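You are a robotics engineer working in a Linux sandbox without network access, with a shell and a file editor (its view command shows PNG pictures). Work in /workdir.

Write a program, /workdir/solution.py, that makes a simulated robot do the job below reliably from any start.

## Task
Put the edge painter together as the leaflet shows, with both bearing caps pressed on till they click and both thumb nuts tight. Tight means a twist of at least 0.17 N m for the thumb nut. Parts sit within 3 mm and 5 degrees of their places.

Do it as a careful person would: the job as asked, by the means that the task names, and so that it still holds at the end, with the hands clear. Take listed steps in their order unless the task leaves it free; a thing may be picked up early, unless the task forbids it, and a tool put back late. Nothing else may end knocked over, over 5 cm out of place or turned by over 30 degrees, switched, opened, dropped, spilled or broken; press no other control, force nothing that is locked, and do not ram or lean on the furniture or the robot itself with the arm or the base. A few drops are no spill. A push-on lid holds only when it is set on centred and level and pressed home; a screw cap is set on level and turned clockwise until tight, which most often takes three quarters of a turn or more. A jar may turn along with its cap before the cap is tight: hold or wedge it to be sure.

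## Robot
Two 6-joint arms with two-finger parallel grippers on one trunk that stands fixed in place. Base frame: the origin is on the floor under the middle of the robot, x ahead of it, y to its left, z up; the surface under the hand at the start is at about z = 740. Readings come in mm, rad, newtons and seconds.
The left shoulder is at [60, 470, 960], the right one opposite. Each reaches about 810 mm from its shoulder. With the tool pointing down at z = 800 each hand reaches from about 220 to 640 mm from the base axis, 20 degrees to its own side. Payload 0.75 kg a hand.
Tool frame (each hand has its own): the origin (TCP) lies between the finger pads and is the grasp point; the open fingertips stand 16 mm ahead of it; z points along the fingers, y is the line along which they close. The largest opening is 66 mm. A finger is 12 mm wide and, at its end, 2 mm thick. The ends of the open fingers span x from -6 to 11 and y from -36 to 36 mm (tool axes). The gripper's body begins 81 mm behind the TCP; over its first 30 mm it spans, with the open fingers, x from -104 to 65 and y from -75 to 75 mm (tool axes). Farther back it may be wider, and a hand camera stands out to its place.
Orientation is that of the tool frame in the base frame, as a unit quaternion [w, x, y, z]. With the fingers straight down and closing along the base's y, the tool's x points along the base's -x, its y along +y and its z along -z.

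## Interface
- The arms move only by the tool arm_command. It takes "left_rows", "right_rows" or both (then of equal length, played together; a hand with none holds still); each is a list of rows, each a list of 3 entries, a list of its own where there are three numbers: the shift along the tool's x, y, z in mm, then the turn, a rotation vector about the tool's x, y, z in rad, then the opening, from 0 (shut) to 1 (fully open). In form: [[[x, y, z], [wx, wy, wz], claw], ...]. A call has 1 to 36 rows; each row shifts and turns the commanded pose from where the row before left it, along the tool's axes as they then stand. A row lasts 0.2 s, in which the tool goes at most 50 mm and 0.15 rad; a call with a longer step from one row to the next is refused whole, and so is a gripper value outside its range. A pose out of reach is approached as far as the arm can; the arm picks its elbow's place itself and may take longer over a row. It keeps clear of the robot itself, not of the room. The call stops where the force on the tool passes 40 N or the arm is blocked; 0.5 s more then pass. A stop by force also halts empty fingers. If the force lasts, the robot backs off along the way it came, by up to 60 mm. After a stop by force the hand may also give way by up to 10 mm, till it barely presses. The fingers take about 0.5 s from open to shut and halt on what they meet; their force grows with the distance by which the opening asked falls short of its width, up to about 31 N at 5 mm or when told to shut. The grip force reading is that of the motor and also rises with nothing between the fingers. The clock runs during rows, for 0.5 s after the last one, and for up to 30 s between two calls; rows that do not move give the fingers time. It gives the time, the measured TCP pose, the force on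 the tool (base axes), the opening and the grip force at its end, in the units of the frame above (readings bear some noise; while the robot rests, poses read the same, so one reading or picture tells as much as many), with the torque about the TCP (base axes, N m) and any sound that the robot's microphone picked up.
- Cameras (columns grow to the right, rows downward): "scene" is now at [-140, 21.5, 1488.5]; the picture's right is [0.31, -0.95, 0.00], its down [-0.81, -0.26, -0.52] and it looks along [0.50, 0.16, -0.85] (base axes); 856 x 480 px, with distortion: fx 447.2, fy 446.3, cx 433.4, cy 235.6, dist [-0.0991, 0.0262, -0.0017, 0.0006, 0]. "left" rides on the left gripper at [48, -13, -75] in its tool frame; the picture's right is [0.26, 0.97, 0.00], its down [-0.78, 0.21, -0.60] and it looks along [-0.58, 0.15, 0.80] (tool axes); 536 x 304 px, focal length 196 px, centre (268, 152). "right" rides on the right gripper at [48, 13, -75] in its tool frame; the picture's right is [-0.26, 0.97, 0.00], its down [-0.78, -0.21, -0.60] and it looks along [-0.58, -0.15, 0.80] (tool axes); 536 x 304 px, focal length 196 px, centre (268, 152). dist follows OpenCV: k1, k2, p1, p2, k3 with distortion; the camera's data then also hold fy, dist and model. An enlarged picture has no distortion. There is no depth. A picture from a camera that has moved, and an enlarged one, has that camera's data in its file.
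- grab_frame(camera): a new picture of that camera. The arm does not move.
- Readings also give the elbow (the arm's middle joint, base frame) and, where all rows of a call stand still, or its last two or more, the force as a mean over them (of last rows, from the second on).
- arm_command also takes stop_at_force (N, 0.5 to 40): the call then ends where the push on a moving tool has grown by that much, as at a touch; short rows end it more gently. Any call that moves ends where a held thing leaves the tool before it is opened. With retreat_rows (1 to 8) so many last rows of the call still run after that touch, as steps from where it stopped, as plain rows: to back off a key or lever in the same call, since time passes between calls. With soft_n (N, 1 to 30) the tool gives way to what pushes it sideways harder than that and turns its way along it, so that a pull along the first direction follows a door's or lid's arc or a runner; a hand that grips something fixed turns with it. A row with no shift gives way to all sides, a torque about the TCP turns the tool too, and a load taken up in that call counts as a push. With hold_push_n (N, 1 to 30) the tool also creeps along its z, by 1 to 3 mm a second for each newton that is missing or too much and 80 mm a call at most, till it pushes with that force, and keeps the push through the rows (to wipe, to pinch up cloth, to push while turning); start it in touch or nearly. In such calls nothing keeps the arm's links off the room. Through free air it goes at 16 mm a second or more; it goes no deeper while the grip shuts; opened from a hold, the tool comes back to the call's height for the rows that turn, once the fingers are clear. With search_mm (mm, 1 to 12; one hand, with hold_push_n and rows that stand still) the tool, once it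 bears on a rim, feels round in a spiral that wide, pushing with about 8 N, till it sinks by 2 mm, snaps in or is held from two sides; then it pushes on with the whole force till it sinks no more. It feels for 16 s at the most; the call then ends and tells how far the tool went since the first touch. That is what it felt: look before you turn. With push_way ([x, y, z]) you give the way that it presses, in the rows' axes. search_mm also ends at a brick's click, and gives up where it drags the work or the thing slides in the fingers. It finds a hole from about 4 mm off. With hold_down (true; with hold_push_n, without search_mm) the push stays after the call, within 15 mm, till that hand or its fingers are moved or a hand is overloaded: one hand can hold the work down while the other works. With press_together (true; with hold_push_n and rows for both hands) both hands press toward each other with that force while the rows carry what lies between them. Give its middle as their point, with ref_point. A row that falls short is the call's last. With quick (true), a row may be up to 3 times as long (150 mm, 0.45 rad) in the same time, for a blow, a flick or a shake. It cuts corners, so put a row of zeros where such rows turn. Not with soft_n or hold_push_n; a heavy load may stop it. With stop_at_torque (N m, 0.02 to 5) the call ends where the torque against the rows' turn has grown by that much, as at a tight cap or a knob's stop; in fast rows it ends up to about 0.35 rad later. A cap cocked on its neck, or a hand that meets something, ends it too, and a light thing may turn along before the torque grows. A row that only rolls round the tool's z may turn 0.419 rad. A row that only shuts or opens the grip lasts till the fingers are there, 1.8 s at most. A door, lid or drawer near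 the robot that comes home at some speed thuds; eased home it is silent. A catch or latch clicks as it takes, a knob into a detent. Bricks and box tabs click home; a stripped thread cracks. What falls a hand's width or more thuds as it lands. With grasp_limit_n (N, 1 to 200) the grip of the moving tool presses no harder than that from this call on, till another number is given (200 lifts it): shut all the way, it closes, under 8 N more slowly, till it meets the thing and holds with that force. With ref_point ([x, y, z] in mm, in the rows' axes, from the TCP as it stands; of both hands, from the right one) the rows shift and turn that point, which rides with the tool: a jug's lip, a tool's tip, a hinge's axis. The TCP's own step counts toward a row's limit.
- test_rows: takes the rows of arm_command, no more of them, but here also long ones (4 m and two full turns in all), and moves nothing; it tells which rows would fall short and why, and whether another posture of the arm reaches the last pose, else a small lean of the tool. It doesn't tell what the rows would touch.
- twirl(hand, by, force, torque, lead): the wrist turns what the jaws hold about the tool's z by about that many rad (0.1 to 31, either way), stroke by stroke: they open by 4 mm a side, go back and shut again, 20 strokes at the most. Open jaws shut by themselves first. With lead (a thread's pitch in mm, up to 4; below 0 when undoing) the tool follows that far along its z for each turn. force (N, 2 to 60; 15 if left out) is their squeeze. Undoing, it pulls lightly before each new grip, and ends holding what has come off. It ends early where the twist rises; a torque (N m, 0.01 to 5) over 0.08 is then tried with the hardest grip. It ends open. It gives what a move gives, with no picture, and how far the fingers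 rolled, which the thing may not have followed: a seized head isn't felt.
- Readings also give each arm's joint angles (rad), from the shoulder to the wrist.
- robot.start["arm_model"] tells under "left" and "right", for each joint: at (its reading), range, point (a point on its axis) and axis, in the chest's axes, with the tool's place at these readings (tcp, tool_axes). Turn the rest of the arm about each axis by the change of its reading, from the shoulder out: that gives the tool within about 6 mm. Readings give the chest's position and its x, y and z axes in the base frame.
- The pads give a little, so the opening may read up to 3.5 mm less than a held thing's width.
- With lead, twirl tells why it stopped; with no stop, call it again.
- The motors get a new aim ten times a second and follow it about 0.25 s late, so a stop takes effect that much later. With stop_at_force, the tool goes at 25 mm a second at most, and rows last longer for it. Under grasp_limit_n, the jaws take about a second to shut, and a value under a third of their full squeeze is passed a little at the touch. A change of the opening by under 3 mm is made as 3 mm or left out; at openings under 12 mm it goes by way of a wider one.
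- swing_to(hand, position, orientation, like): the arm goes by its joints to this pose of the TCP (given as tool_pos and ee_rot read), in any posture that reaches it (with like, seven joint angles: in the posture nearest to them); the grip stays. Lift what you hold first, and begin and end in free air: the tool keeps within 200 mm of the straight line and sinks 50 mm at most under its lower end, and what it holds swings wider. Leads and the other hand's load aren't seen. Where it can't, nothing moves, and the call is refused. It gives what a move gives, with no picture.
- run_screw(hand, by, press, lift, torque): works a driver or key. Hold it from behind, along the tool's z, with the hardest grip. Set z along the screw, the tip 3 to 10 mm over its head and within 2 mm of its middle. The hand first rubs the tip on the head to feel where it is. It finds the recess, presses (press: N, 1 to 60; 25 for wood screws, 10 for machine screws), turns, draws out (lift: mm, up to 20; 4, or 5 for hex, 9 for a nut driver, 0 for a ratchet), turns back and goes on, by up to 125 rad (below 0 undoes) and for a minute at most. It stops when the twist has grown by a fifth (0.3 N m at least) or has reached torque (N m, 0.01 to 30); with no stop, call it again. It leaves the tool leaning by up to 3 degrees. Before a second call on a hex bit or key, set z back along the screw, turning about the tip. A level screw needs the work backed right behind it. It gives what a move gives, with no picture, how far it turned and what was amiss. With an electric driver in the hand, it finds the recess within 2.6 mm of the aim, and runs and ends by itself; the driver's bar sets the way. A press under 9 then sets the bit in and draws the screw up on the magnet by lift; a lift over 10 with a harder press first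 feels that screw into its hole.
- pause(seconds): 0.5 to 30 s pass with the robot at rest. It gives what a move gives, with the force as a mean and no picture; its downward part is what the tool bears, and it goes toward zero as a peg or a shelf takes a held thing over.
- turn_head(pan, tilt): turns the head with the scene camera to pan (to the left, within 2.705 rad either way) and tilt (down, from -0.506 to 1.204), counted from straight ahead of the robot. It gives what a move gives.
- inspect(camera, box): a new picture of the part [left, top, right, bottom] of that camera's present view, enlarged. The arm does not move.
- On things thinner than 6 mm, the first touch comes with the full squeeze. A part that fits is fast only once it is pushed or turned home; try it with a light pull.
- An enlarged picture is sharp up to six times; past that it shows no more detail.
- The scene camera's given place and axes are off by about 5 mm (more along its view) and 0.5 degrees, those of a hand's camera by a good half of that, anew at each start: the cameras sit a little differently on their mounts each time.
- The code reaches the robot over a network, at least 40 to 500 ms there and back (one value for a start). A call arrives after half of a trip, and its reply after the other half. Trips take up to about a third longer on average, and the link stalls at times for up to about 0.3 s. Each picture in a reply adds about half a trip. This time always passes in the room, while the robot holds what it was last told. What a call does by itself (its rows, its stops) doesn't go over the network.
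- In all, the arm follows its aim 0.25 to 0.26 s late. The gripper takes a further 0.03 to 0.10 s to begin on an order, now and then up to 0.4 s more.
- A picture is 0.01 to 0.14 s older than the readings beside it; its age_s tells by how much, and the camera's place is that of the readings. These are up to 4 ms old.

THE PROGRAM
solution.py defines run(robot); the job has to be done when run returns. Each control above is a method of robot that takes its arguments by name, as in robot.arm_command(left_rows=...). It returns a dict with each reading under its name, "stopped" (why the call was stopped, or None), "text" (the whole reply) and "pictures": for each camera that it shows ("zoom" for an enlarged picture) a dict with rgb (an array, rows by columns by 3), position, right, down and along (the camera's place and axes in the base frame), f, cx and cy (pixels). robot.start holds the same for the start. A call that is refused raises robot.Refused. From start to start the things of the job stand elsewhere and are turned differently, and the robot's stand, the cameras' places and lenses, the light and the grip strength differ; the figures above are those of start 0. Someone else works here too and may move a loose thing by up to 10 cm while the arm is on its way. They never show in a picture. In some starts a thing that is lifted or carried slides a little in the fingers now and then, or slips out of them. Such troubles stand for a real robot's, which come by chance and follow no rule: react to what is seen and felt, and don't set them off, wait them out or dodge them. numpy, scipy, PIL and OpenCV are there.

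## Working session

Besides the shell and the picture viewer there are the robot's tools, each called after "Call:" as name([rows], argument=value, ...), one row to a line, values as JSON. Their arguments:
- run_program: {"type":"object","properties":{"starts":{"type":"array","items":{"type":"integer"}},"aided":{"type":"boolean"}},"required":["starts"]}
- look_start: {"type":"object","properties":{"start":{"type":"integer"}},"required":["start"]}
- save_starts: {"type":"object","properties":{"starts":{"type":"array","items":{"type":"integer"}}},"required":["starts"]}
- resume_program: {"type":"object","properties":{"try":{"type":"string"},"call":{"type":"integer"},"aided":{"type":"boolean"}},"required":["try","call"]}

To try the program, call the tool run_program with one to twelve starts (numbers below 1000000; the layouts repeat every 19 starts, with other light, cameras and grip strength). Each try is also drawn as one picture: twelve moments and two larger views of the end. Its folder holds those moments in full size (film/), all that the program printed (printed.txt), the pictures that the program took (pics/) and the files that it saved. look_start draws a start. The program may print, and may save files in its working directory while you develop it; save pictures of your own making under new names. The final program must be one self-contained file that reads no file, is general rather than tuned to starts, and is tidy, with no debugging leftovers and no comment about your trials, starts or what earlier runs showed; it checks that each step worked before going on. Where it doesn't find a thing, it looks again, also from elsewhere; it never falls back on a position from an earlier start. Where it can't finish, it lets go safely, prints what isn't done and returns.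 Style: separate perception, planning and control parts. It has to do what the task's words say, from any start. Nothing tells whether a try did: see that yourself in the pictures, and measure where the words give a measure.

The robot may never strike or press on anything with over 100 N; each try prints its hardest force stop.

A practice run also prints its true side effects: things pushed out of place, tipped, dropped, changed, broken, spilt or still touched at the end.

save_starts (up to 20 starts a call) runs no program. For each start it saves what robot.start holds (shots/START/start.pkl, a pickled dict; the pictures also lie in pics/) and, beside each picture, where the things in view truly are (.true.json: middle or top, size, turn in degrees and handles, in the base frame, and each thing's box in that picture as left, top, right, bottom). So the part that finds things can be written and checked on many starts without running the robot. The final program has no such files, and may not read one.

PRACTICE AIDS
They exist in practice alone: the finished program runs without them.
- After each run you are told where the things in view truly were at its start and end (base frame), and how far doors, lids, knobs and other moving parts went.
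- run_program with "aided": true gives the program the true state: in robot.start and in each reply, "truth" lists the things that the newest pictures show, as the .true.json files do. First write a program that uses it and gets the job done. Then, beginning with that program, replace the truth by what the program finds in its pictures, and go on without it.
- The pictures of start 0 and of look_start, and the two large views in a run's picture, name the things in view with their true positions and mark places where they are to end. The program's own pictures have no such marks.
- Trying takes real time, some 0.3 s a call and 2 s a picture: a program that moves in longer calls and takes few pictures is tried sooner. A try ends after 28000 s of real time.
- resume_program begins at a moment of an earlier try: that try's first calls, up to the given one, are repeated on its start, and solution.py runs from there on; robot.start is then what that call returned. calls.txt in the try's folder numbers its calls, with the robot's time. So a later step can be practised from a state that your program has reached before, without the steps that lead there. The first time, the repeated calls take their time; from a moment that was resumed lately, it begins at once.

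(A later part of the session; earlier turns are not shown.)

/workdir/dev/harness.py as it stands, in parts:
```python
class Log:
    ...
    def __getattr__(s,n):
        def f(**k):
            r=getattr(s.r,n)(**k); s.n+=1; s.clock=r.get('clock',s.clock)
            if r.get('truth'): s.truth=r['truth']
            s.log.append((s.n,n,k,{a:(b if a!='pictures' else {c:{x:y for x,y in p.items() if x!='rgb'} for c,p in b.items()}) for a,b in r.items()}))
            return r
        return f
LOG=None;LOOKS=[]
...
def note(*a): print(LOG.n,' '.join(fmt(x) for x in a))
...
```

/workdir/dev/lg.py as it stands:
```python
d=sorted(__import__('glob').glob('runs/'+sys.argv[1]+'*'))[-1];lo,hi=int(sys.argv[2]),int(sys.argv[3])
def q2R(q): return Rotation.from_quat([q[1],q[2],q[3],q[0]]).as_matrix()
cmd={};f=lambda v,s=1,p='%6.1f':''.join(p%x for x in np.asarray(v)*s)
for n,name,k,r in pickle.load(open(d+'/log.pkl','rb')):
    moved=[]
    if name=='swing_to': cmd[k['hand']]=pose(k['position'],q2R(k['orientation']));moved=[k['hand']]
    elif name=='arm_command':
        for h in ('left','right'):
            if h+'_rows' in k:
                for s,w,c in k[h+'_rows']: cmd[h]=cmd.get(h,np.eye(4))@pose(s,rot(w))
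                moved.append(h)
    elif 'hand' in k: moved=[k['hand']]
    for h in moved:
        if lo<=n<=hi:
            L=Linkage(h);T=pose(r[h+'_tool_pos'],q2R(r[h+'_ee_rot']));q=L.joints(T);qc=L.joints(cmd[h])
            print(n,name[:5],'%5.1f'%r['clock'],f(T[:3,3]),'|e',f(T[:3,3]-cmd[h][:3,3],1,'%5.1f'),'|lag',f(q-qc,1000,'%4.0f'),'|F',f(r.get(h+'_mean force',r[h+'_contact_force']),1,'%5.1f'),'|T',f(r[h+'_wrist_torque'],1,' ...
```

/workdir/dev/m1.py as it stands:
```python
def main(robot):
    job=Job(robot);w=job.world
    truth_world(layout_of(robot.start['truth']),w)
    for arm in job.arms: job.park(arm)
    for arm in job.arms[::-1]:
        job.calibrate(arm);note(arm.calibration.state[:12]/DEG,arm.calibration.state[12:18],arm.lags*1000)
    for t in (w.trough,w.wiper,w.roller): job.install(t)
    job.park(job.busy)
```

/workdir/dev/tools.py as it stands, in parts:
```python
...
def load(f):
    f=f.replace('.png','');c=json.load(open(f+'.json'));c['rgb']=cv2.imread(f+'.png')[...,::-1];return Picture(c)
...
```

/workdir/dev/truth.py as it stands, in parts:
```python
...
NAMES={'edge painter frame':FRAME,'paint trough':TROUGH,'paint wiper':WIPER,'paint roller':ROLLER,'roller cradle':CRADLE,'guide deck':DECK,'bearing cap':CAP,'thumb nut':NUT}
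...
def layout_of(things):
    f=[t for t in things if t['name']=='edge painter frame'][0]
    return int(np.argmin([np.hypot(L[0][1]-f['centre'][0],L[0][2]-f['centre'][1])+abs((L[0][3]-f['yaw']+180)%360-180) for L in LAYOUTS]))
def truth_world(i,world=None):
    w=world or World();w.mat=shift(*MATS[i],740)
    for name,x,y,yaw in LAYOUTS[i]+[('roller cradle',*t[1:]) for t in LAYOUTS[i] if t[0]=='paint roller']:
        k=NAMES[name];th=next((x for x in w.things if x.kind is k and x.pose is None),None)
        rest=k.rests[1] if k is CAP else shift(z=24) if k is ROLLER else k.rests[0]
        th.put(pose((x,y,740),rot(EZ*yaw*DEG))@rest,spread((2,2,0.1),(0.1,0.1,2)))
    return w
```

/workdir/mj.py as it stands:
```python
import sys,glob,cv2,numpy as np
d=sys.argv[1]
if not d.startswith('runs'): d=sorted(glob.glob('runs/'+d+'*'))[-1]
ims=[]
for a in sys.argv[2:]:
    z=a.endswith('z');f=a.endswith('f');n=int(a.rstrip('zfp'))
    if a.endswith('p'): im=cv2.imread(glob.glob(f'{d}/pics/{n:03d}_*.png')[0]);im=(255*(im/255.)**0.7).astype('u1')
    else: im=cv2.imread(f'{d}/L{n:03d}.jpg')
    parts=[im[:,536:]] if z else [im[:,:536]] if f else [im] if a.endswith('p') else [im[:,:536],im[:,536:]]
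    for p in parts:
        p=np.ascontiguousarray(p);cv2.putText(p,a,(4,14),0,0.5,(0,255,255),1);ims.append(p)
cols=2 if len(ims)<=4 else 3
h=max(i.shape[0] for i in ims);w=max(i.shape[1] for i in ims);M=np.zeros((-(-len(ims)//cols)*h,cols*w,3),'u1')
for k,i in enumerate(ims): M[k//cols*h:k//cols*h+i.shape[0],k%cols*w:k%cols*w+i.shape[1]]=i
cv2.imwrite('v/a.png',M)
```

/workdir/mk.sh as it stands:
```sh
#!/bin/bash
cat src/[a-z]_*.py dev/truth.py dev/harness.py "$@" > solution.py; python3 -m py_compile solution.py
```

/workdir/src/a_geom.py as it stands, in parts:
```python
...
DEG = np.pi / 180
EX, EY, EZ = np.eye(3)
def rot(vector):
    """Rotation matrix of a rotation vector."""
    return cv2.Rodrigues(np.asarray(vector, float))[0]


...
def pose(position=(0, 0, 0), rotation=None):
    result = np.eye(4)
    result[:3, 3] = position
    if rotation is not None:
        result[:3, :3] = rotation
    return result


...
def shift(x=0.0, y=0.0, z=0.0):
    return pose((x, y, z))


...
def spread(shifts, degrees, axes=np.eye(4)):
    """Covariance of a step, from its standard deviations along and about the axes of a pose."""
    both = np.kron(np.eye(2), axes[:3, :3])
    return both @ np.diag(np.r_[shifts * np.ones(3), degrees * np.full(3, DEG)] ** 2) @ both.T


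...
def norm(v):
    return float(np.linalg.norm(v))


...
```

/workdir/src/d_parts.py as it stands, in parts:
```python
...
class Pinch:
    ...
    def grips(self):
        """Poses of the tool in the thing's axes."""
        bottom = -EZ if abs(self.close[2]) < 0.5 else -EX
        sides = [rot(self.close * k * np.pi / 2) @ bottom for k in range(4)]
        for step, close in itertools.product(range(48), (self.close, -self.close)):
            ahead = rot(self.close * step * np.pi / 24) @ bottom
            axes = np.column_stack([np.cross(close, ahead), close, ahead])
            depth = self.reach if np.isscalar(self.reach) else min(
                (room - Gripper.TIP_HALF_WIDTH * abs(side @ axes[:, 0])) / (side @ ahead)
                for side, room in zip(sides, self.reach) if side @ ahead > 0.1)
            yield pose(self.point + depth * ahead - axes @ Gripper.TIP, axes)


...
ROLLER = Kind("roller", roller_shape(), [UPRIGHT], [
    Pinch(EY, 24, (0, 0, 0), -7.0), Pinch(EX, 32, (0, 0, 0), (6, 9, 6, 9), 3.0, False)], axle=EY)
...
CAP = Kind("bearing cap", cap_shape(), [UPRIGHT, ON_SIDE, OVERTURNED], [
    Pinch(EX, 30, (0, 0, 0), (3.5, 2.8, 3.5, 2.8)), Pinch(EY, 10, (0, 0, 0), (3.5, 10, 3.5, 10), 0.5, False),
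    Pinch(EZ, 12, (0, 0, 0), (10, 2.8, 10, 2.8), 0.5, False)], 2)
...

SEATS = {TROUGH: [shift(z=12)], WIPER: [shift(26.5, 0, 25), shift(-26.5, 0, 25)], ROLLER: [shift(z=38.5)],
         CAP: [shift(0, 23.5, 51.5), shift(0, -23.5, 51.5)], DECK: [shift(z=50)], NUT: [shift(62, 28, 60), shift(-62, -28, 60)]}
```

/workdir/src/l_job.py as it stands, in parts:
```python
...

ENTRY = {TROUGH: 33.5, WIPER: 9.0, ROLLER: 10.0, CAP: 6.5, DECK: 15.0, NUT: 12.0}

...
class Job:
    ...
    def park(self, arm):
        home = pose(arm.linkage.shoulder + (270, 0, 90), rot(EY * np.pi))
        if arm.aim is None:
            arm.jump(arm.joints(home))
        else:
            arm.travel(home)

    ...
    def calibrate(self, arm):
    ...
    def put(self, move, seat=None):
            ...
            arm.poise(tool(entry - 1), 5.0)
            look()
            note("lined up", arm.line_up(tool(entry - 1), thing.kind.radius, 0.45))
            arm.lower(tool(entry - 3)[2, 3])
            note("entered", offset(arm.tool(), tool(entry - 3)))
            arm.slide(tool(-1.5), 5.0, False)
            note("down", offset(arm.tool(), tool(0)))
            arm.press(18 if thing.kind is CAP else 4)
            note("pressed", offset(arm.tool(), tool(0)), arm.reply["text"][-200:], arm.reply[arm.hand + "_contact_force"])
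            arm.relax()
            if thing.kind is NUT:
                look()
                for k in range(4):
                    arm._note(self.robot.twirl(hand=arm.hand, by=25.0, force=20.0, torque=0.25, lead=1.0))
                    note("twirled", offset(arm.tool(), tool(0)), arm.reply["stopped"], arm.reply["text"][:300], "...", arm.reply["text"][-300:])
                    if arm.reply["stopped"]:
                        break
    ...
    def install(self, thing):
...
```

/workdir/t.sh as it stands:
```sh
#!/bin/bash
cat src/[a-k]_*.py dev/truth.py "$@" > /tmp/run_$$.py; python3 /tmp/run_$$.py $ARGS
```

```bash
cd /workdir && cat runs/015_start1/printed.txt | cut -c1-200 | head -60
```

```text
6 mount right True [-6.7 -1.9 3.9 | -0.1 0.3 -0.1] [0.1 0.1 0.2 | 0.1 0.1 0.1]
9 mount right True [-6.4 -2.0 3.6 | -0.1 0.2 -0.2] [0.1 0.1 0.1 | 0.0 0.1 0.0]
11 look right [0.8 5.2 -3.0 | -1.6 -3.1 -1.1] sup 0.71 n 3323 69 73 69 76 74 - - 83 - 72 - 1.5s
15 mount right True [-6.5 -2.1 3.7 | -0.1 0.2 -0.2] [0.1 0.1 0.1 | 0.0 0.1 0.0]
18 mount right True [-6.4 -2.1 3.7 | -0.1 0.2 -0.2] [0.1 0.1 0.1 | 0.0 0.1 0.0]
20 look right [-0.8 -0.7 -1.0 | -0.7 -0.6 0.1] sup 0.71 n 3150 71 69 71 82 85 81 - 80 - 82 81 1.5s
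23 look right [0.4 0.1 1.4 | 0.2 -0.0 0.0] sup 0.77 n 2301 75 77 - 80 79 - - - - - 82 0.9s
28 look right [-0.1 0.1 0.3 | 0.0 -0.1 -0.0] sup 0.76 n 2305 75 76 - - 74 75 76 83 - 84 - 0.7s
28 [ 0.94  0.37 -0.06 -3.66 -0.9   2.38  0.    0.01 -0.01  0.01  0.    0.  ] [-3.8 3.9 -1.0 | -0.1 -0.4 0.1] [[-0.32  1.92 -2.76  0.01  0.   -0.14] ;  [ 0.28  0.94 -5.13 -0.87  0.38 -0.18]]
34 mount left True [-2.0 -2.6 -6.6 | 0.4 0.3 0.5] [0.2 0.1 0.2 | 0.1 0.1 0.1]
37 mount left True [-1.8 -2.7 -6.9 | 0.5 0.2 0.5] [0.1 0.1 0.1 | 0.0 0.1 0.0]
39 look left [6.9 2.5 -2.4 | 3.5 -2.1 -0.5] sup 0.75 n 5110 70 75 76 83 80 80 80 84 80 - - 1.6s
43 mount left True [-1.9 -2.7 -6.9 | 0.5 0.3 0.5] [0.1 0.1 0.1 | 0.0 0.1 0.0]
46 mount left True [-1.8 -2.7 -6.9 | 0.4 0.3 0.5] [0.1 0.1 0.1 | 0.0 0.1 0.0]
48 look left [2.7 -0.2 -0.9 | -0.2 -0.6 -0.0] sup 0.74 n 3967 69 77 79 - 76 79 80 82 84 - - 1.6s
51 look left [0.6 -0.6 0.5 | 0.3 0.0 0.2] sup 0.76 n 3235 74 76 - 79 84 77 80 - 85 83 81 1.0s
55 look left [-0.4 0.2 -0.6 | -0.0 0.0 -0.0] sup 0.80 n 1936 79 79 - - 85 - - - - - 79 0.9s
55 [ 0.69  0.07  0.12 -3.22  1.3   0.35  0.   -0.    0.05  0.06  0.06  0.  ] [6.2 -4.0 0.2 | 0.2 -0.1 -0.1] [[ 0.69  0.65  0.41  0.    1.22 -1.17] ;  [ 1.71 -2.33  0.76  0.61 -0.04  0.02]]
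58 look left [0.3 -0.3 0.2 | 0.0 0.1 0.0] sup 0.81 n 1155 78 56 85 - - 78 83 82 - - - 0.7s
61 look left [-0.1 0.3 -0.0 | 0.1 -0.1 -0.0] sup 0.82 n 1089 80 - 82 - - 83 - 83 - - - 0.8s
67 at grip [0.5 0.2 0.7 | -0.3 0.0 -0.6]
68 shut 54.70 32.70
70 look left [0.1 -0.2 -0.1 | 0.0 -0.1 0.0] sup 0.82 n 472 80 - - - 83 84 83 - - - 0.6s
70 hold trough [1.0 0.5 -0.2 | -0.1 0.2 -0.2] 0.83 480
75 look left [-0.0 0.6 0.2 | 0.0 0.0 0.0] sup 0.73 n 3090 68 76 83 - 79 79 - 83 - - 1.0s
75 hold trough [-0.0 0.0 0.4 | 0.2 -0.2 0.1] 0.84 482
78 look left [0.2 -0.2 -0.2 | 0.0 0.0 0.0] sup 0.73 n 2664 68 77 82 - 79 81 - 82 - - 0.8s
78 hold trough [0.0 0.0 -0.4 | 0.1 0.0 0.0] 0.84 482
82 lined up 0.46
84 entered [-0.2 0.0 3.8 | -0.2 -0.3 -0.2]
85 down [0.3 -1.3 0.2 | -0.1 -0.0 0.3]
86 pressed [0.2 -1.2 0.4 | -0.1 -0.0 0.3] 263.8] ; left joints allow a turn about the tool's z of: [5.236, -0.698] ; chest position: [0.0, 0.1, 959.8] ; chest axes: [[1.0, 0.0, 0.0], [0.0, 1.0, 0.0], 
87 release [0.3 -1.3 0.5 | -0.1 -0.0 0.3]
91 look left [-0.1 0.1 -0.3 | 0.0 0.0 0.0] sup 0.66 n 2878 64 64 82 - 79 83 - 83 84 - 1.0s
91 seated [0.3 0.6 0.3 | 0.0 -0.6 0.4] 0.83 428
95 look left [0.0 0.1 0.0 | 0.1 0.1 -0.0] sup 0.77 n 960 73 78 80 76 - - - - - - 0.7s
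98 look left [0.3 0.3 0.2 | 0.1 -0.1 -0.1] sup 0.76 n 672 73 80 79 77 - - - - - - 0.6s
104 at grip [0.1 0.1 0.6 | 1.1 -0.5 -0.2]
105 shut 27.50 33.10
107 look left [-0.3 -0.2 -0.0 | 0.0 0.0 0.0] sup 0.70 n 298 68 80 - - - - - - - 0.6s
107 hold wiper [0.7 0.2 0.3 | -0.4 -0.4 -0.2] 0.80 236
112 look left [-0.0 0.5 0.4 | 0.0 0.1 0.1] sup 0.72 n 1117 70 - - 73 83 - 81 - - 0.8s
112 hold wiper [0.2 0.1 0.2 | -0.1 1.0 -0.1] 0.83 236
115 release [1.3 -2.1 0.6 | -0.4 -0.1 0.0]
120 look left [-0.1 -0.0 -0.1 | -0.0 -0.1 -0.0] sup 0.73 n 1292 68 - 81 - 80 78 - 82 - - 0.7s
120 put down [0.5 -3.5 -0.2 | -0.0 0.0 -0.9] True
123 look left [0.2 -0.1 0.0 | 0.1 -0.0 0.0] sup 0.78 n 826 75 - 83 - - - 83 - - - 0.6s
126 look left [-0.3 0.1 -0.1 | -0.1 -0.0 0.0] sup 0.83 n 730 82 - 83 - - - 84 - - - 0.6s
132 at grip [-0.4 2.0 0.7 | 0.7 0.2 -0.4]
133 shut 16.00 32.80
135 look left [0.3 -0.0 -0.2 | 0.0 -0.1 -0.0] sup 0.81 n 439 80 - - - - 83 - - - 0.6s
135 hold wiper [0.3 2.4 0.4 | 0.1 -0.2 0.3] 0.84 262
140 look left [-0.1 0.3 0.1 | -0.0 -0.0 0.1] sup 0.75 n 1760 73 76 - 77 77 - 84 - - 1.1s
140 hold wiper [-0.1 0.0 0.2 | -0.0 0.2 -0.0] 0.85 252
143 look left [0.0 -0.1 -0.2 | 0.0 0.0 -0.0] sup 0.74 n 1663 72 74 - 79 76 16 84 - - 0.8s
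143 hold wiper [0.0 0.1 -0.1 | 0.0 0.1 0.1] 0.85 262
150 lined up 0.54
152 entered [1.0 -0.1 2.7 | 0.8 -0.0 0.4]
153 down [0.2 -1.1 1.4 | 0.2 -0.2 0.1]
154 pressed [-0.5 -0.1 1.5 | 0.3 -0.1 0.1] 263.8] ; left joints allow a turn about the tool's z of: [5.236, -0.698] ; chest position: [0.0, 0.1, 959.8] ; chest axes: [[1.0, 0.0, 0.0], [0.0, 1.0, 0.0],
```

View /workdir/runs/015_start1/film.png

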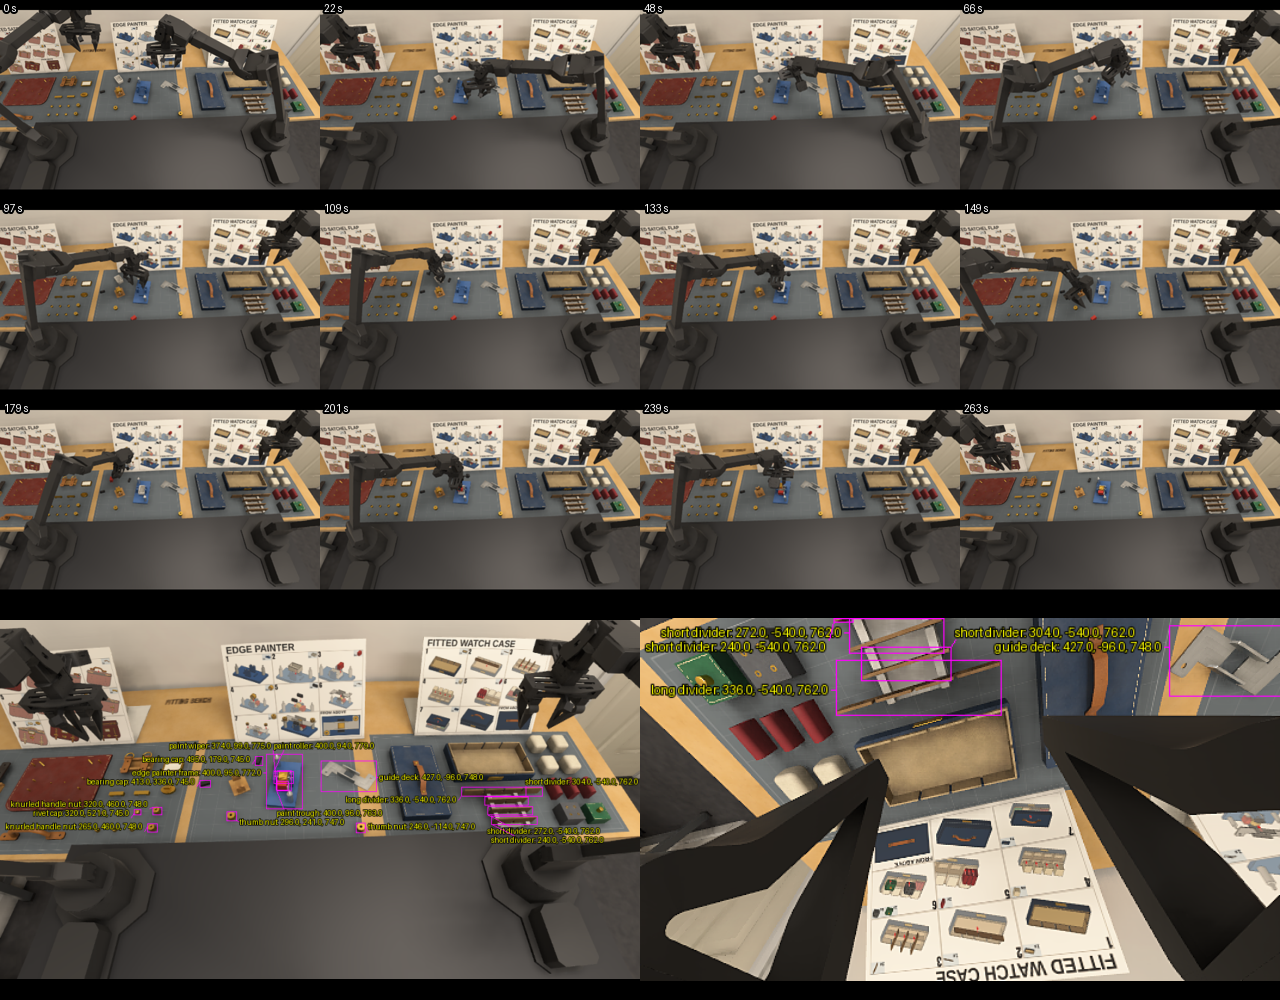

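```bash
cd /workdir && sed -i 's/WIPER: \[shift(26.5, 0, 25), shift(-26.5, 0, 25)\]/WIPER: [shift(26.5, 0, 24), shift(-26.5, 0, 24)]/' src/d_parts.py && sed -i 's/WIPER: 9.0/WIPER: 10.0/; s/arm.reply\["text"\]\[-200:\], //' src/l_job.py && sed -i 's/(w.trough,w.wiper,w.roller)/(w.trough,w.wiper,w.roller,*w.caps,w.deck,*w.nuts)/' dev/m1.py && python3 - <<'E'
p='/workdir/dev/harness.py';s=open(p).read()
s=s.replace("            if r.get('truth'): s.truth=r['truth']\n","            if r.get('truth'): s.truth=r['truth']\n            extra={a:b for a,b in r.items() if a not in s.start and not a.endswith('mean force') and a not in ('stopped','text','pictures')}\n            if extra or r.get('stopped'): print(s.n,'EXTRA',n,r.get('stopped'),extra)\n")
open(p,'w').write(s)
E
./mk.sh dev/m1.py
```

```text
(no output)
```

Call:
run_program(starts=[1], aided=true)

```text
start 1: the program crashed; ended at 149 s after 92 calls; force stops 0; side effects: none; picture: runs/016_start1/film.png
truly, at the start (base frame, mm): edge painter frame middle [400.0, 95.0, 772.0], turned 173.0 degrees; paint trough middle [498.0, 245.0, 751.0], turned 34.0 degrees; paint roller middle [402.0, 231.0, 764.0], turned -66.0 degrees; paint wiper middle [227.0, 136.0, 751.0], turned -139.0 degrees; guide deck middle [427.0, -96.0, 748.0], turned 54.0 degrees; bearing cap middle [495.0, 179.0, 745.0], turned -14.0 degrees; bearing cap middle [413.0, 336.0, 745.0], turned -74.0 degrees; thumb nut middle [296.0, 241.0, 747.0], turned -138.0 degrees; thumb nut middle [246.0, -114.0, 747.0], turned 77.0 degrees; roller cradle middle [402.0, 231.0, 754.0], turned -66.0 degrees; oval turn lock middle [395.0, 445.0, 749.0], turned -90.0 degrees; name card frame middle [480.0, 450.0, 744.0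], turned -90.0 degrees; case lid middle [390.0, -300.0, 767.0], turned 0.0 degrees; knurled handle nut middle [320.0, 460.0, 748.0], turned -90.0 degrees; edge painter leaflet middle [666.0, 52.0, 873.0], turned -89.0 degrees; knurled handle nut middle [265.0, 460.0, 748.0], turned -90.0 degrees
truly, at the end (base frame, mm): edge painter frame middle [400.0, 95.0, 772.0], turned 173.0 degrees; paint trough middle [401.0, 95.0, 763.0], turned 173.0 degrees; paint wiper middle [234.0, 83.0, 751.0], turned -144.0 degrees; guide deck middle [427.0, -96.0, 748.0], turned 54.0 degrees; bearing cap middle [495.0, 179.0, 745.0], turned -14.0 degrees; bearing cap middle [413.0, 336.0, 745.0], turned -74.0 degrees; thumb nut middle [296.0, 241.0, 747.0], turned -138.0 degrees; thumb nut middle [246.0, -114.0, 747.0], turned 77.0 degrees; long divider middle [336.0, -540.0, 762.0], turned -90.0 degrees; short divider middle [304.0, -540.0, 762.0], turned -90.0 degrees; short divider middle [272.0, -540.0, 762.0], turned -90.0 degrees; knurled handle nut middle [265.0, 460.0, 748.0], turned -90.0 degrees; short divider middle [240.0, -540.0, 762.0], turned -90.0 degrees; knurled handle nut middle [320.0, 460.0, 748.0], turned -90.0 degrees; divider holder middle [288.0, -540.0, 749.0], turned -90.0 degrees; oval turn lock middle [395.0, 445.0, 749.0], turned -90.0 degrees
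 0.0 0.0] sup 0.73 n 2620 67 78 82 - 79 81 - 83 - - 0.7s
78 hold trough [0.0 -0.0 -0.0 | 0.1 0.1 0.0] 0.84 482
79 EXTRA arm_command None {"left joints allow a turn about the tool's z of": [5.236, -0.698]}
79 lined up 0.38
80 EXTRA arm_command None {"left joints allow a turn about the tool's z of": [5.236, -0.698]}
81 EXTRA arm_command None {"left joints allow a turn about the tool's z of": [5.236, -0.698]}
81 entered [-1.3 0.3 2.3 | -0.5 -0.2 -0.2]
82 EXTRA arm_command None {"left joints allow a turn about the tool's z of": [5.236, -0.698]}
82 down [0.4 -1.0 0.5 | -0.3 -0.2 -0.3]
83 EXTRA arm_command None {"left joints allow a turn about the tool's z of": [5.236, -0.698]}
83 pressed [0.8 -1.3 0.6 | -0.2 -0.3 -0.3] [1.2, 0.1, 7.4]
84 EXTRA arm_command None {"left joints allow a turn about the tool's z of": [5.236, -0.698]}
84 release [0.7 -1.2 0.7 | -0.3 -0.2 -0.3]
85 EXTRA arm_command None {"left joints allow a turn about the tool's z of": [5.236, -0.698]}
86 EXTRA arm_command None {"left joints allow a turn about the tool's z of": [5.236, -0.698]}
87 EXTRA grab_frame None {'taken': ''}
88 EXTRA inspect None {'2.53 times; it has an f, cx and cy of its own': ''}
88 look left [-0.1 -0.1 -0.3 | 0.0 0.0 0.0] sup 0.67 n 2872 65 64 83 - 80 82 - 82 83 - 0.7s
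88 seated [-0.2 0.5 0.4 | -0.4 -0.4 -0.1] 0.83 420
89 EXTRA arm_command None {"left joints allow a turn about the tool's z of": [1.047, -4.887]}
90 EXTRA arm_command None {"left joints allow a turn about the tool's z of": [0.698, -5.411]}
91 EXTRA grab_frame None {'taken': ''}
92 EXTRA inspect None {'3.53 times; it has an f, cx and cy of its own': ''}
92 look left [-0.1 0.0 0.1 | -0.1 0.1 -0.1] sup 0.55 n 952 69 74 12 79 - - - - - - 1.6s
Traceback (most recent call last):
  File "solution.py", line 1481, in run
    try: main(LOG)
         ~~~~^^^^^
  File "solution.py", line 1490, in main
    for t in (w.trough,w.wiper,w.roller,*w.caps,w.deck,*w.nuts): job.install(t)
                                                                 ~~~~~~~~~~~^^^
  File "solution.py", line 1411, in install
    self.pick(thing, move)
    ~~~~~~~~~^^^^^^^^^^^^^
  File "solution.py", line 1318, in pick
    raise Trouble("the %s is not where it was" % thing.kind.name)
<run_path>.Trouble: the wiper is not where it was
```

```bash
cd /workdir && python3 - <<'E'
p='/workdir/dev/harness.py';s=open(p).read()
s=s.replace("and a not in ('stopped','text','pictures')}","and a not in ('stopped','text','pictures','taken') and 'allow a turn' not in a and 'times;' not in a}")
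open(p,'w').write(s)
E
cat > dev/m1.py <<'E'
def refresh(robot,th,w):
    robot.grab_frame(camera='scene')
    c=[t for t in robot.truth if NAMES.get(t['name']) is th.kind]
    t=min(c,key=lambda t:norm(np.array(t['centre'][:2])-th.pose[:2,3]));k=th.kind
    rest=k.rests[1] if k is CAP else shift(z=24) if k is ROLLER else k.rests[0]
    th.put(pose((*t['centre'][:2],740),rot(EZ*t['yaw']*DEG))@rest,spread((2,2,0.1),(0.1,0.1,2)))
def main(robot):
    job=Job(robot);w=job.world
    truth_world(layout_of(robot.start['truth']),w)
    for arm in job.arms: job.park(arm)
    for arm in job.arms[::-1]:
        job.calibrate(arm)
    for t in (w.trough,w.wiper,w.roller,*w.caps,w.deck,*w.nuts):
        try: job.install(t)
        except Trouble as e:
            note('TROUBLE',e)
            if 'not where' not in str(e): raise
            job.park(job.busy);refresh(robot,t,w);job.install(t)
    job.park(job.busy)
E
./mk.sh dev/m1.py
```

```text
(no output)
```

Call:
run_program(starts=[1], aided=true)

```text
start 1: the program crashed; ended at 276 s after 213 calls; force stops 0; side effects: none; picture: runs/017_start1/film.png
truly, at the start (base frame, mm): edge painter frame middle [400.0, 95.0, 772.0], turned 173.0 degrees; paint trough middle [498.0, 245.0, 751.0], turned 34.0 degrees; paint roller middle [402.0, 231.0, 764.0], turned -66.0 degrees; paint wiper middle [227.0, 136.0, 751.0], turned -139.0 degrees; guide deck middle [427.0, -96.0, 748.0], turned 54.0 degrees; bearing cap middle [495.0, 179.0, 745.0], turned -14.0 degrees; bearing cap middle [413.0, 336.0, 745.0], turned -74.0 degrees; thumb nut middle [296.0, 241.0, 747.0], turned -138.0 degrees; thumb nut middle [246.0, -114.0, 747.0], turned 77.0 degrees; roller cradle middle [402.0, 231.0,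 754.0], turned -66.0 degrees; oval turn lock middle [395.0, 445.0, 749.0], turned -90.0 degrees; name card frame middle [480.0, 450.0, 744.0], turned -90.0 degrees; case lid middle [390.0, -300.0, 767.0], turned 0.0 degrees; knurled handle nut middle [320.0, 460.0, 748.0], turned -90.0 degrees; edge painter leaflet middle [666.0, 52.0, 873.0], turned -89.0 degrees; knurled handle nut middle [265.0, 460.0, 748.0], turned -90.0 degrees
truly, at the end (base frame, mm): edge painter frame middle [400.0, 95.0, 772.0], turned 173.0 degrees; paint trough middle [400.0, 96.0, 763.0], turned 173.0 degrees; paint roller middle [400.0, 95.0, 779.0], turned 172.0 degrees; paint wiper middle [374.0, 99.0, 775.0], turned 173.0 degrees; guide deck middle [427.0, -96.0, 748.0], turned 54.0 degrees; bearing cap middle [495.0, 179.0, 745.0], turned -14.0 degrees; bearing cap middle [413.0, 336.0, 745.0], turned -74.0 degrees; thumb nut middle [296.0, 241.0, 747.0], turned -138.0 degrees; thumb nut middle [246.0, -114.0, 747.0], turned 77.0 degrees; roller cradle middle [402.0, 232.0, 754.0], turned -66.0 degrees; edge painter leaflet middle [666.0, 52.0, 873.0], turned -89.0 degrees; name card frame middle [480.0, 450.0, 744.0], turned -90.0 degrees; long divider middle [336.0, -540.0, 762.0], turned -90.0 degrees; short divider middle [304.0, -540.0, 762.0], turned -90.0 degrees; short divider middle [272.0, -540.0, 762.0], turned -90.0 degrees; oval turn lock middle [395.0, 445.0, 749.0], turned -90.0 degrees
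wiper [-0.1 0.0 0.3 | -0.0 0.1 -0.1] 0.85 218
147 look left [-0.1 0.0 -0.1 | 0.0 -0.0 -0.0] sup 0.75 n 1595 71 77 - 80 77 63 85 - - 0.7s
147 hold wiper [0.2 -0.2 -0.2 | 0.3 0.2 0.1] 0.84 218
150 lined up 0.44
152 entered [-0.3 0.6 0.4 | 0.1 0.2 0.0]
153 down [-0.2 0.1 -0.5 | 0.2 0.1 0.1]
154 pressed [-0.4 0.4 -0.2 | 0.3 0.2 -0.0] [-0.8, 0.3, 0.9]
155 release [-0.1 0.1 -0.1 | 0.2 0.1 0.1]
159 look left [-0.3 -0.0 -0.2 | 0.0 -0.0 -0.0] sup 0.70 n 1839 70 68 - 75 77 - 84 - - 0.7s
159 seated [0.3 -0.6 -0.5 | 0.0 0.8 -0.4] 0.84 208
162 look left [-0.3 -0.0 0.1 | -0.0 -0.1 -0.0] sup 0.78 n 1746 78 76 84 79 76 86 - - - 0.7s
165 look left [0.1 -0.0 -0.3 | 0.1 -0.0 -0.0] sup 0.78 n 1457 77 75 80 79 77 86 - - - 0.6s
171 at grip [2.1 0.0 0.5 | -0.4 -0.4 -0.5]
172 shut 23.50 33.00
174 look left [-0.1 0.0 0.3 | 0.0 -0.0 0.0] sup 0.76 n 1035 78 67 - 74 - - - - 0.7s
174 hold roller [0.8 1.8 -0.4 | -1.0 0.2 0.0] 0.80 160
179 look left [0.0 0.4 0.1 | 0.0 0.0 0.0] sup 0.78 n 2183 79 75 82 80 - - - - 0.9s
179 hold roller [-0.5 0.1 0.3 | 0.8 1.7 0.6] 0.73 182
182 look left [0.0 -0.4 -0.3 | 0.0 -0.0 -0.0] sup 0.78 n 2035 77 76 81 80 - - - - 0.6s
182 hold roller [0.4 -0.2 -0.1 | -1.4 5.0 -0.6] 0.79 184
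187 lined up 0.37
189 entered [0.0 0.4 4.0 | -0.1 -0.6 0.0]
191 down [1.9 -1.0 1.9 | -0.1 -0.3 -0.1]
192 pressed [2.1 -1.1 1.9 | -0.2 -0.4 -0.1] [1.4, -0.7, 6.2]
193 release [2.1 -1.0 2.0 | -0.2 -0.4 -0.1]
197 look left [-0.2 0.1 -0.4 | 0.0 0.1 0.0] sup 0.74 n 2516 74 71 81 82 - - - - 0.7s
197 seated [-0.9 0.6 1.0 | 0.2 -9.4 0.2] 0.74 258
200 look left [-0.1 0.3 0.1 | -0.0 -0.1 0.0] sup 0.75 n 1515 74 79 79 78 71 - - - 0.7s
203 look left [0.1 0.0 -0.1 | 0.1 0.0 -0.0] sup 0.77 n 1046 76 77 84 73 79 - - - 0.6s
209 at grip [0.8 -0.2 0.6 | -0.7 -0.6 0.0]
210 shut 0.00 25.60
213 TROUBLE the fingers missed the bearing cap
Traceback (most recent call last):
  File "solution.py", line 1481, in run
    try: main(LOG)
         ~~~~^^^^^
  File "solution.py", line 1497, in main
    try: job.install(t)
         ~~~~~~~~~~~^^^
  File "solution.py", line 1411, in install
    self.pick(thing, move)
    ~~~~~~~~~^^^^^^^^^^^^^
  File "solution.py", line 1333, in pick
    raise Trouble("the fingers missed the " + thing.kind.name)
<run_path>.Trouble: the fingers missed the bearing cap
```

```bash
cd /workdir && python3 mj.py 017 200 203 && ARGS="017 198 213" ./t.sh dev/lg.py; ls runs/017_start1/film; python3 - <<'E'
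import pickle
for n,name,k,r in pickle.load(open('/workdir/runs/017_start1/log.pkl','rb')):
    if n in(200,203,210,213): print(n,[(t['centre'],t['yaw'],t.get('tilt'),t.get('size')) for t in r.get('truth',[]) if 'bearing' in t['name']])
E
```

```text
198 arm_c 263.5  489.0 164.8 819.5 |e   0.5  2.8 -3.8 |lag   -5  11  -6   1   9 -10 |F   0.5 -1.2  0.1 |T   0.03  0.08 -0.01 |g 42.5 
201 arm_c 265.6  490.4 171.3 772.9 |e  -2.5  2.3 -4.6 |lag   -2   3  11   3  -5  -9 |F   1.4 -0.4  0.8 |T   0.07  0.01  0.03 |g 42.5 
204 arm_c 266.8  492.3 170.0 772.1 |e  -3.3  7.0-15.0 |lag   -6  24   9  -3  -3   0 |F   2.6 -2.5  0.2 |T   0.06  0.09  0.02 |g 42.5 
205 arm_c 267.6  490.9 170.0 772.2 |e  -4.4  6.9-19.6 |lag   -6  32  10   0  -8   4 |F   0.0 -1.0 -0.2 |T  -0.01 -0.10 -0.02 |g 42.5 
206 arm_c 268.6  491.2 169.6 772.0 |e  -2.6  3.4 -8.2 |lag   -2   9  14  -2 -11   0 |F   0.4 -0.1  0.2 |T  -0.04 -0.03 -0.02 |g 42.5 
207 arm_c 269.6  490.6 169.7 770.2 |e  -2.2  3.0 -5.2 |lag   -2   2  15  -1 -10  -0 |F   1.7  0.2  1.6 |T   0.07  0.05  0.00 |g 42.5 
208 arm_c 270.3  490.7 169.8 770.0 |e  -2.8  3.9 -8.2 |lag   -3  10  11  -1  -5  -1 |F   1.7 -1.0  0.3 |T   0.01  0.07 -0.02 |g 42.5 
209 arm_c 271.3  490.7 169.9 769.8 |e  -2.1  3.3 -5.3 |lag   -3   4  11   2  -5  -6 |F   0.8 -1.1  1.0 |T   0.06  0.07  0.02 |g 42.5 
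210 arm_c 272.7  490.5 170.1 769.4 |e  -2.3  3.5 -5.7 |lag   -3   4  13   2  -7  -6 |F   1.0 -0.9  0.9 |T   0.05  0.04 -0.04 |g 0.0 
211 arm_c 273.9  490.4 170.3 769.0 |e  -2.4  3.7 -6.1 |lag   -4   4  14   2  -8  -6 |F  -0.8  0.3  0.9 |T   0.03  0.02  0.01 |g 42.2 
212 arm_c 274.7  490.1 170.2 769.5 |e  -8.6  9.5-27.5 |lag   -5  42  20  -1  -7  -0 |F   2.4 -1.9 -2.0 |T   0.03  0.01 -0.02 |g 42.2 
213 arm_c 276.3  487.6 163.8 821.2 |e  -7.0  8.1-28.4 |lag   -2  42  22  -5  -7   5 |F  -0.9  0.5 -2.6 |T  -0.06 -0.06  0.02 |g 42.2 
00_0s.png
01_32s.png
02_49s.png
03_77s.png
04_98s.png
05_117s.png
06_131s.png
07_158s.png
08_178s.png
09_217s.png
10_242s.png
11_276s.png
200 [([495.0, 179.0, 745.0], -14.0, 90, [30.0, 10.0, 12.0]), ([413.0, 336.0, 745.0], -74.0, 90, [30.0, 10.0, 12.0])]
203 [([495.0, 179.0, 745.0], -14.0, 90, [30.0, 10.0, 12.0]), ([413.0, 336.0, 745.0], -74.0, 90, [30.0, 10.0, 12.0])]
210 [([495.0, 179.0, 745.0], -14.0, 90, [30.0, 10.0, 12.0]), ([413.0, 336.0, 745.0], -74.0, 90, [30.0, 10.0, 12.0])]
213 [([495.0, 179.0, 745.0], -14.0, 90, [30.0, 10.0, 12.0]), ([413.0, 336.0, 745.0], -74.0, 90, [30.0, 10.0, 12.0])]
```

View /workdir/v/a.png

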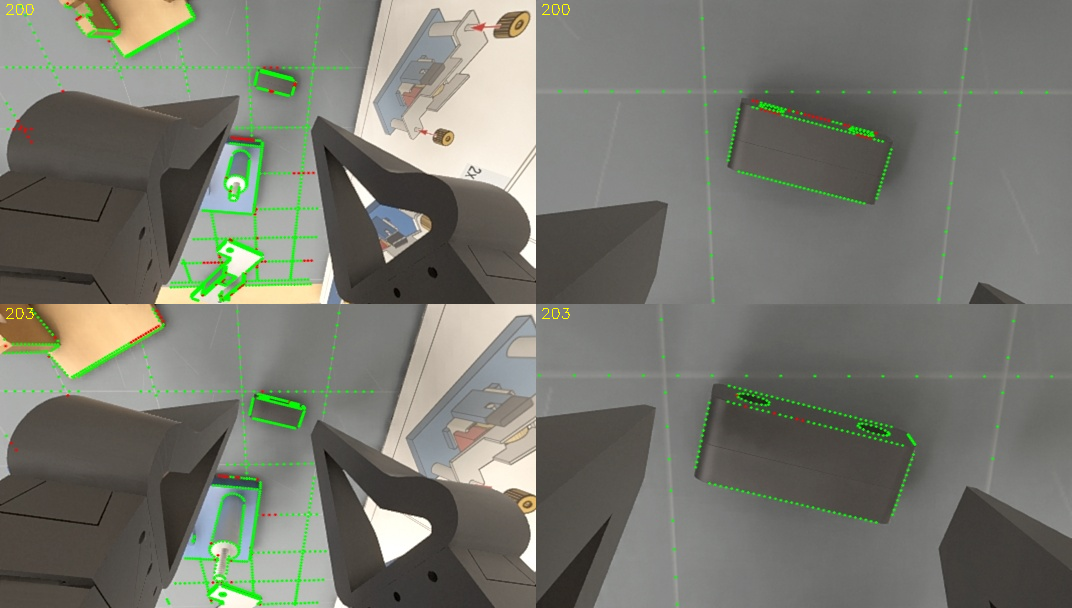

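```bash
cd /workdir && sed -i 's/for side, room in zip(sides, self.reach) if side @ ahead > 0.1)/for side, room in zip(sides, self.reach) if side @ ahead > 0.55)/' src/d_parts.py && ./mk.sh dev/m1.py
```

```text
(no output)
```

Call:
run_program(starts=[1], aided=true)

```text
start 1: the program crashed; ended at 885 s after 503 calls; force stops 0; side effects: edge deck is still touched; picture: runs/018_start1/film.png
truly, at the start (base frame, mm): edge painter frame middle [400.0, 95.0, 772.0], turned 173.0 degrees; paint trough middle [498.0, 245.0, 751.0], turned 34.0 degrees; paint roller middle [402.0, 231.0, 764.0], turned -66.0 degrees; paint wiper middle [227.0, 136.0, 751.0], turned -139.0 degrees; guide deck middle [427.0, -96.0, 748.0], turned 54.0 degrees; bearing cap middle [495.0, 179.0, 745.0], turned -14.0 degrees; bearing cap middle [413.0, 336.0, 745.0], turned -74.0 degrees; thumb nut middle [296.0, 241.0, 747.0], turned -138.0 degrees; thumb nut middle [246.0, -114.0, 747.0], turned 77.0 degrees; roller cradle middle [402.0, 231.0, 754.0], turned -66.0 degrees; oval turn lock middle [395.0, 445.0, 749.0], turned -90.0 degrees; name card frame middle [480.0, 450.0, 744.0], turned -90.0 degrees; case lid middle [390.0, -300.0, 767.0], turned 0.0 degrees; knurled handle nut middle [320.0, 460.0, 748.0], turned -90.0 degrees; edge painter leaflet middle [666.0, 52.0, 873.0], turned -89.0 degrees; knurled handle nut middle [265.0, 460.0, 748.0], turned -90.0 degrees
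truly, at the end (base frame, mm): edge painter frame middle [384.0, 132.0, 774.0], turned 178.0 degrees; paint trough middle [385.0, 132.0, 765.0], turned 178.0 degrees; paint roller middle [385.0, 132.0, 780.0], turned 178.0 degrees; guide deck middle [383.0, 132.0, 802.0], turned -3.0 degrees; bearing cap middle [383.0, 109.0, 793.0], turned 178.0 degrees; bearing cap middle [385.0, 155.0, 794.0], turned 176.0 degrees; thumb nut middle [321.0, 107.0, 804.0], turned -11.0 degrees; thumb nut middle [447.0, 157.0, 807.0], turned 103.0 degrees; roller cradle middle [402.0, 232.0, 754.0], turned -66.0 degrees; edge painter leaflet middle [666.0, 52.0, 873.0], turned -89.0 degrees; long divider middle [336.0, -540.0, 762.0], turned -90.0 degrees; short divider middle [304.0, -540.0, 762.0], turned -90.0 degrees; short divider middle [272.0, -540.0, 762.0], turned -90.0 degrees; oval turn lock middle [395.0, 445.0, 749.0], turned -90.0 degrees; name card frame middle [480.0, 450.0, 744.0], turned -90.0 degrees; short divider middle [240.0, -540.0, 762.0], turned -90.0 degrees
89, 1.543, -0.07] ; right_elbow: [28.0, -467.9, 1264.0] ; chest position: [0.0, 0.1, 959.8] ; chest axes: [[1.0, 0.0, 0.0], [0.0, 1.0, 0.0], [0.0, 0.0, 1.0]] ; head pan, tilt: [-0.035, 1.002] ; fingers rolled: 13.265 ; strokes: 5
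496 EXTRA twirl the twist at the wrist rose to the torque asked for {'fingers rolled': 0.0, 'strokes': 2}
496 twirled [-5.0 -8.3 -17.5 | 2.0 -11.6 -153.4] the twist at the wrist rose to the torque asked for clock: 878.5 ; left_tool_pos: [453.9, 106.4, 796.3] ; left_ee_rot: [0.058, 0.86, 0.507, -0.018] ; left_contact_force: [-1.3, 2.0, -0.7] ; left_mean force: [-0.78, 0.98, -0.54] ; left_wrist_torque: [-0.07, -0.04, -0.02] ; left_finger_gap: 66.0 ; left_finger_force: 0.1 ; left_joint angles: [0.719, 0.766, 0.0, 1.292,  ... , -0.302, 0.0, 1.913, 0.089, 1.543, -0.07] ; right_elbow: [28.0, -467.9, 1264.0] ; chest position: [0.0, 0.1, 959.8] ; chest axes: [[1.0, 0.0, 0.0], [0.0, 1.0, 0.0], [0.0, 0.0, 1.0]] ; head pan, tilt: [-0.035, 1.002] ; fingers rolled: 0.0 ; strokes: 2 ; stopped: the twist at the wrist rose to the torque asked for
497 release [-4.8 -8.1 -17.4 | 2.0 -11.6 -153.4]
501 look left [-0.0 -0.2 -0.7 | -0.1 0.0 -0.0] sup 0.65 n 994 75 44 - 0.7s
501 seated [0.2 -1.0 1.1 | 0.9 -4.9 0.1] 0.39 328
502 EXTRA arm_command stopped in row 4 (left hand): the arm was blocked; the commanded pose is now the measured one {'stops so far': 1, 'stopped in row 4 (left hand)': 'the arm was blocked; the commanded pose is now the measured one'}
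503 EXTRA swing_to None {'stops so far': 1}
Traceback (most recent call last):
  File "solution.py", line 1481, in run
    try: main(LOG)
         ~~~~^^^^^
  File "solution.py", line 1502, in main
    job.park(job.busy)
    ~~~~~~~~^^^^^^^^^^
  File "solution.py", line 1286, in park
    arm.travel(home)
    ~~~~~~~~~~^^^^^^
  File "solution.py", line 1214, in travel
    self._follow(path + [goal], 35.0 if self.held else 48.0)
    ~~~~~~~~~~~~^^^^^^^^^^^^^^^^^^^^^^^^^^^^^^^^^^^^^^^^^^^^
  File "solution.py", line 1175, in _follow
    self._send(commands, pace)
    ~~~~~~~~~~^^^^^^^^^^^^^^^^
  File "solution.py", line 1166, in _send
    raise Trouble("the arm " + reason)
<run_path>.Trouble: the arm stopped in row 4 (left hand): the arm was blocked; the commanded pose is now the measured one
```

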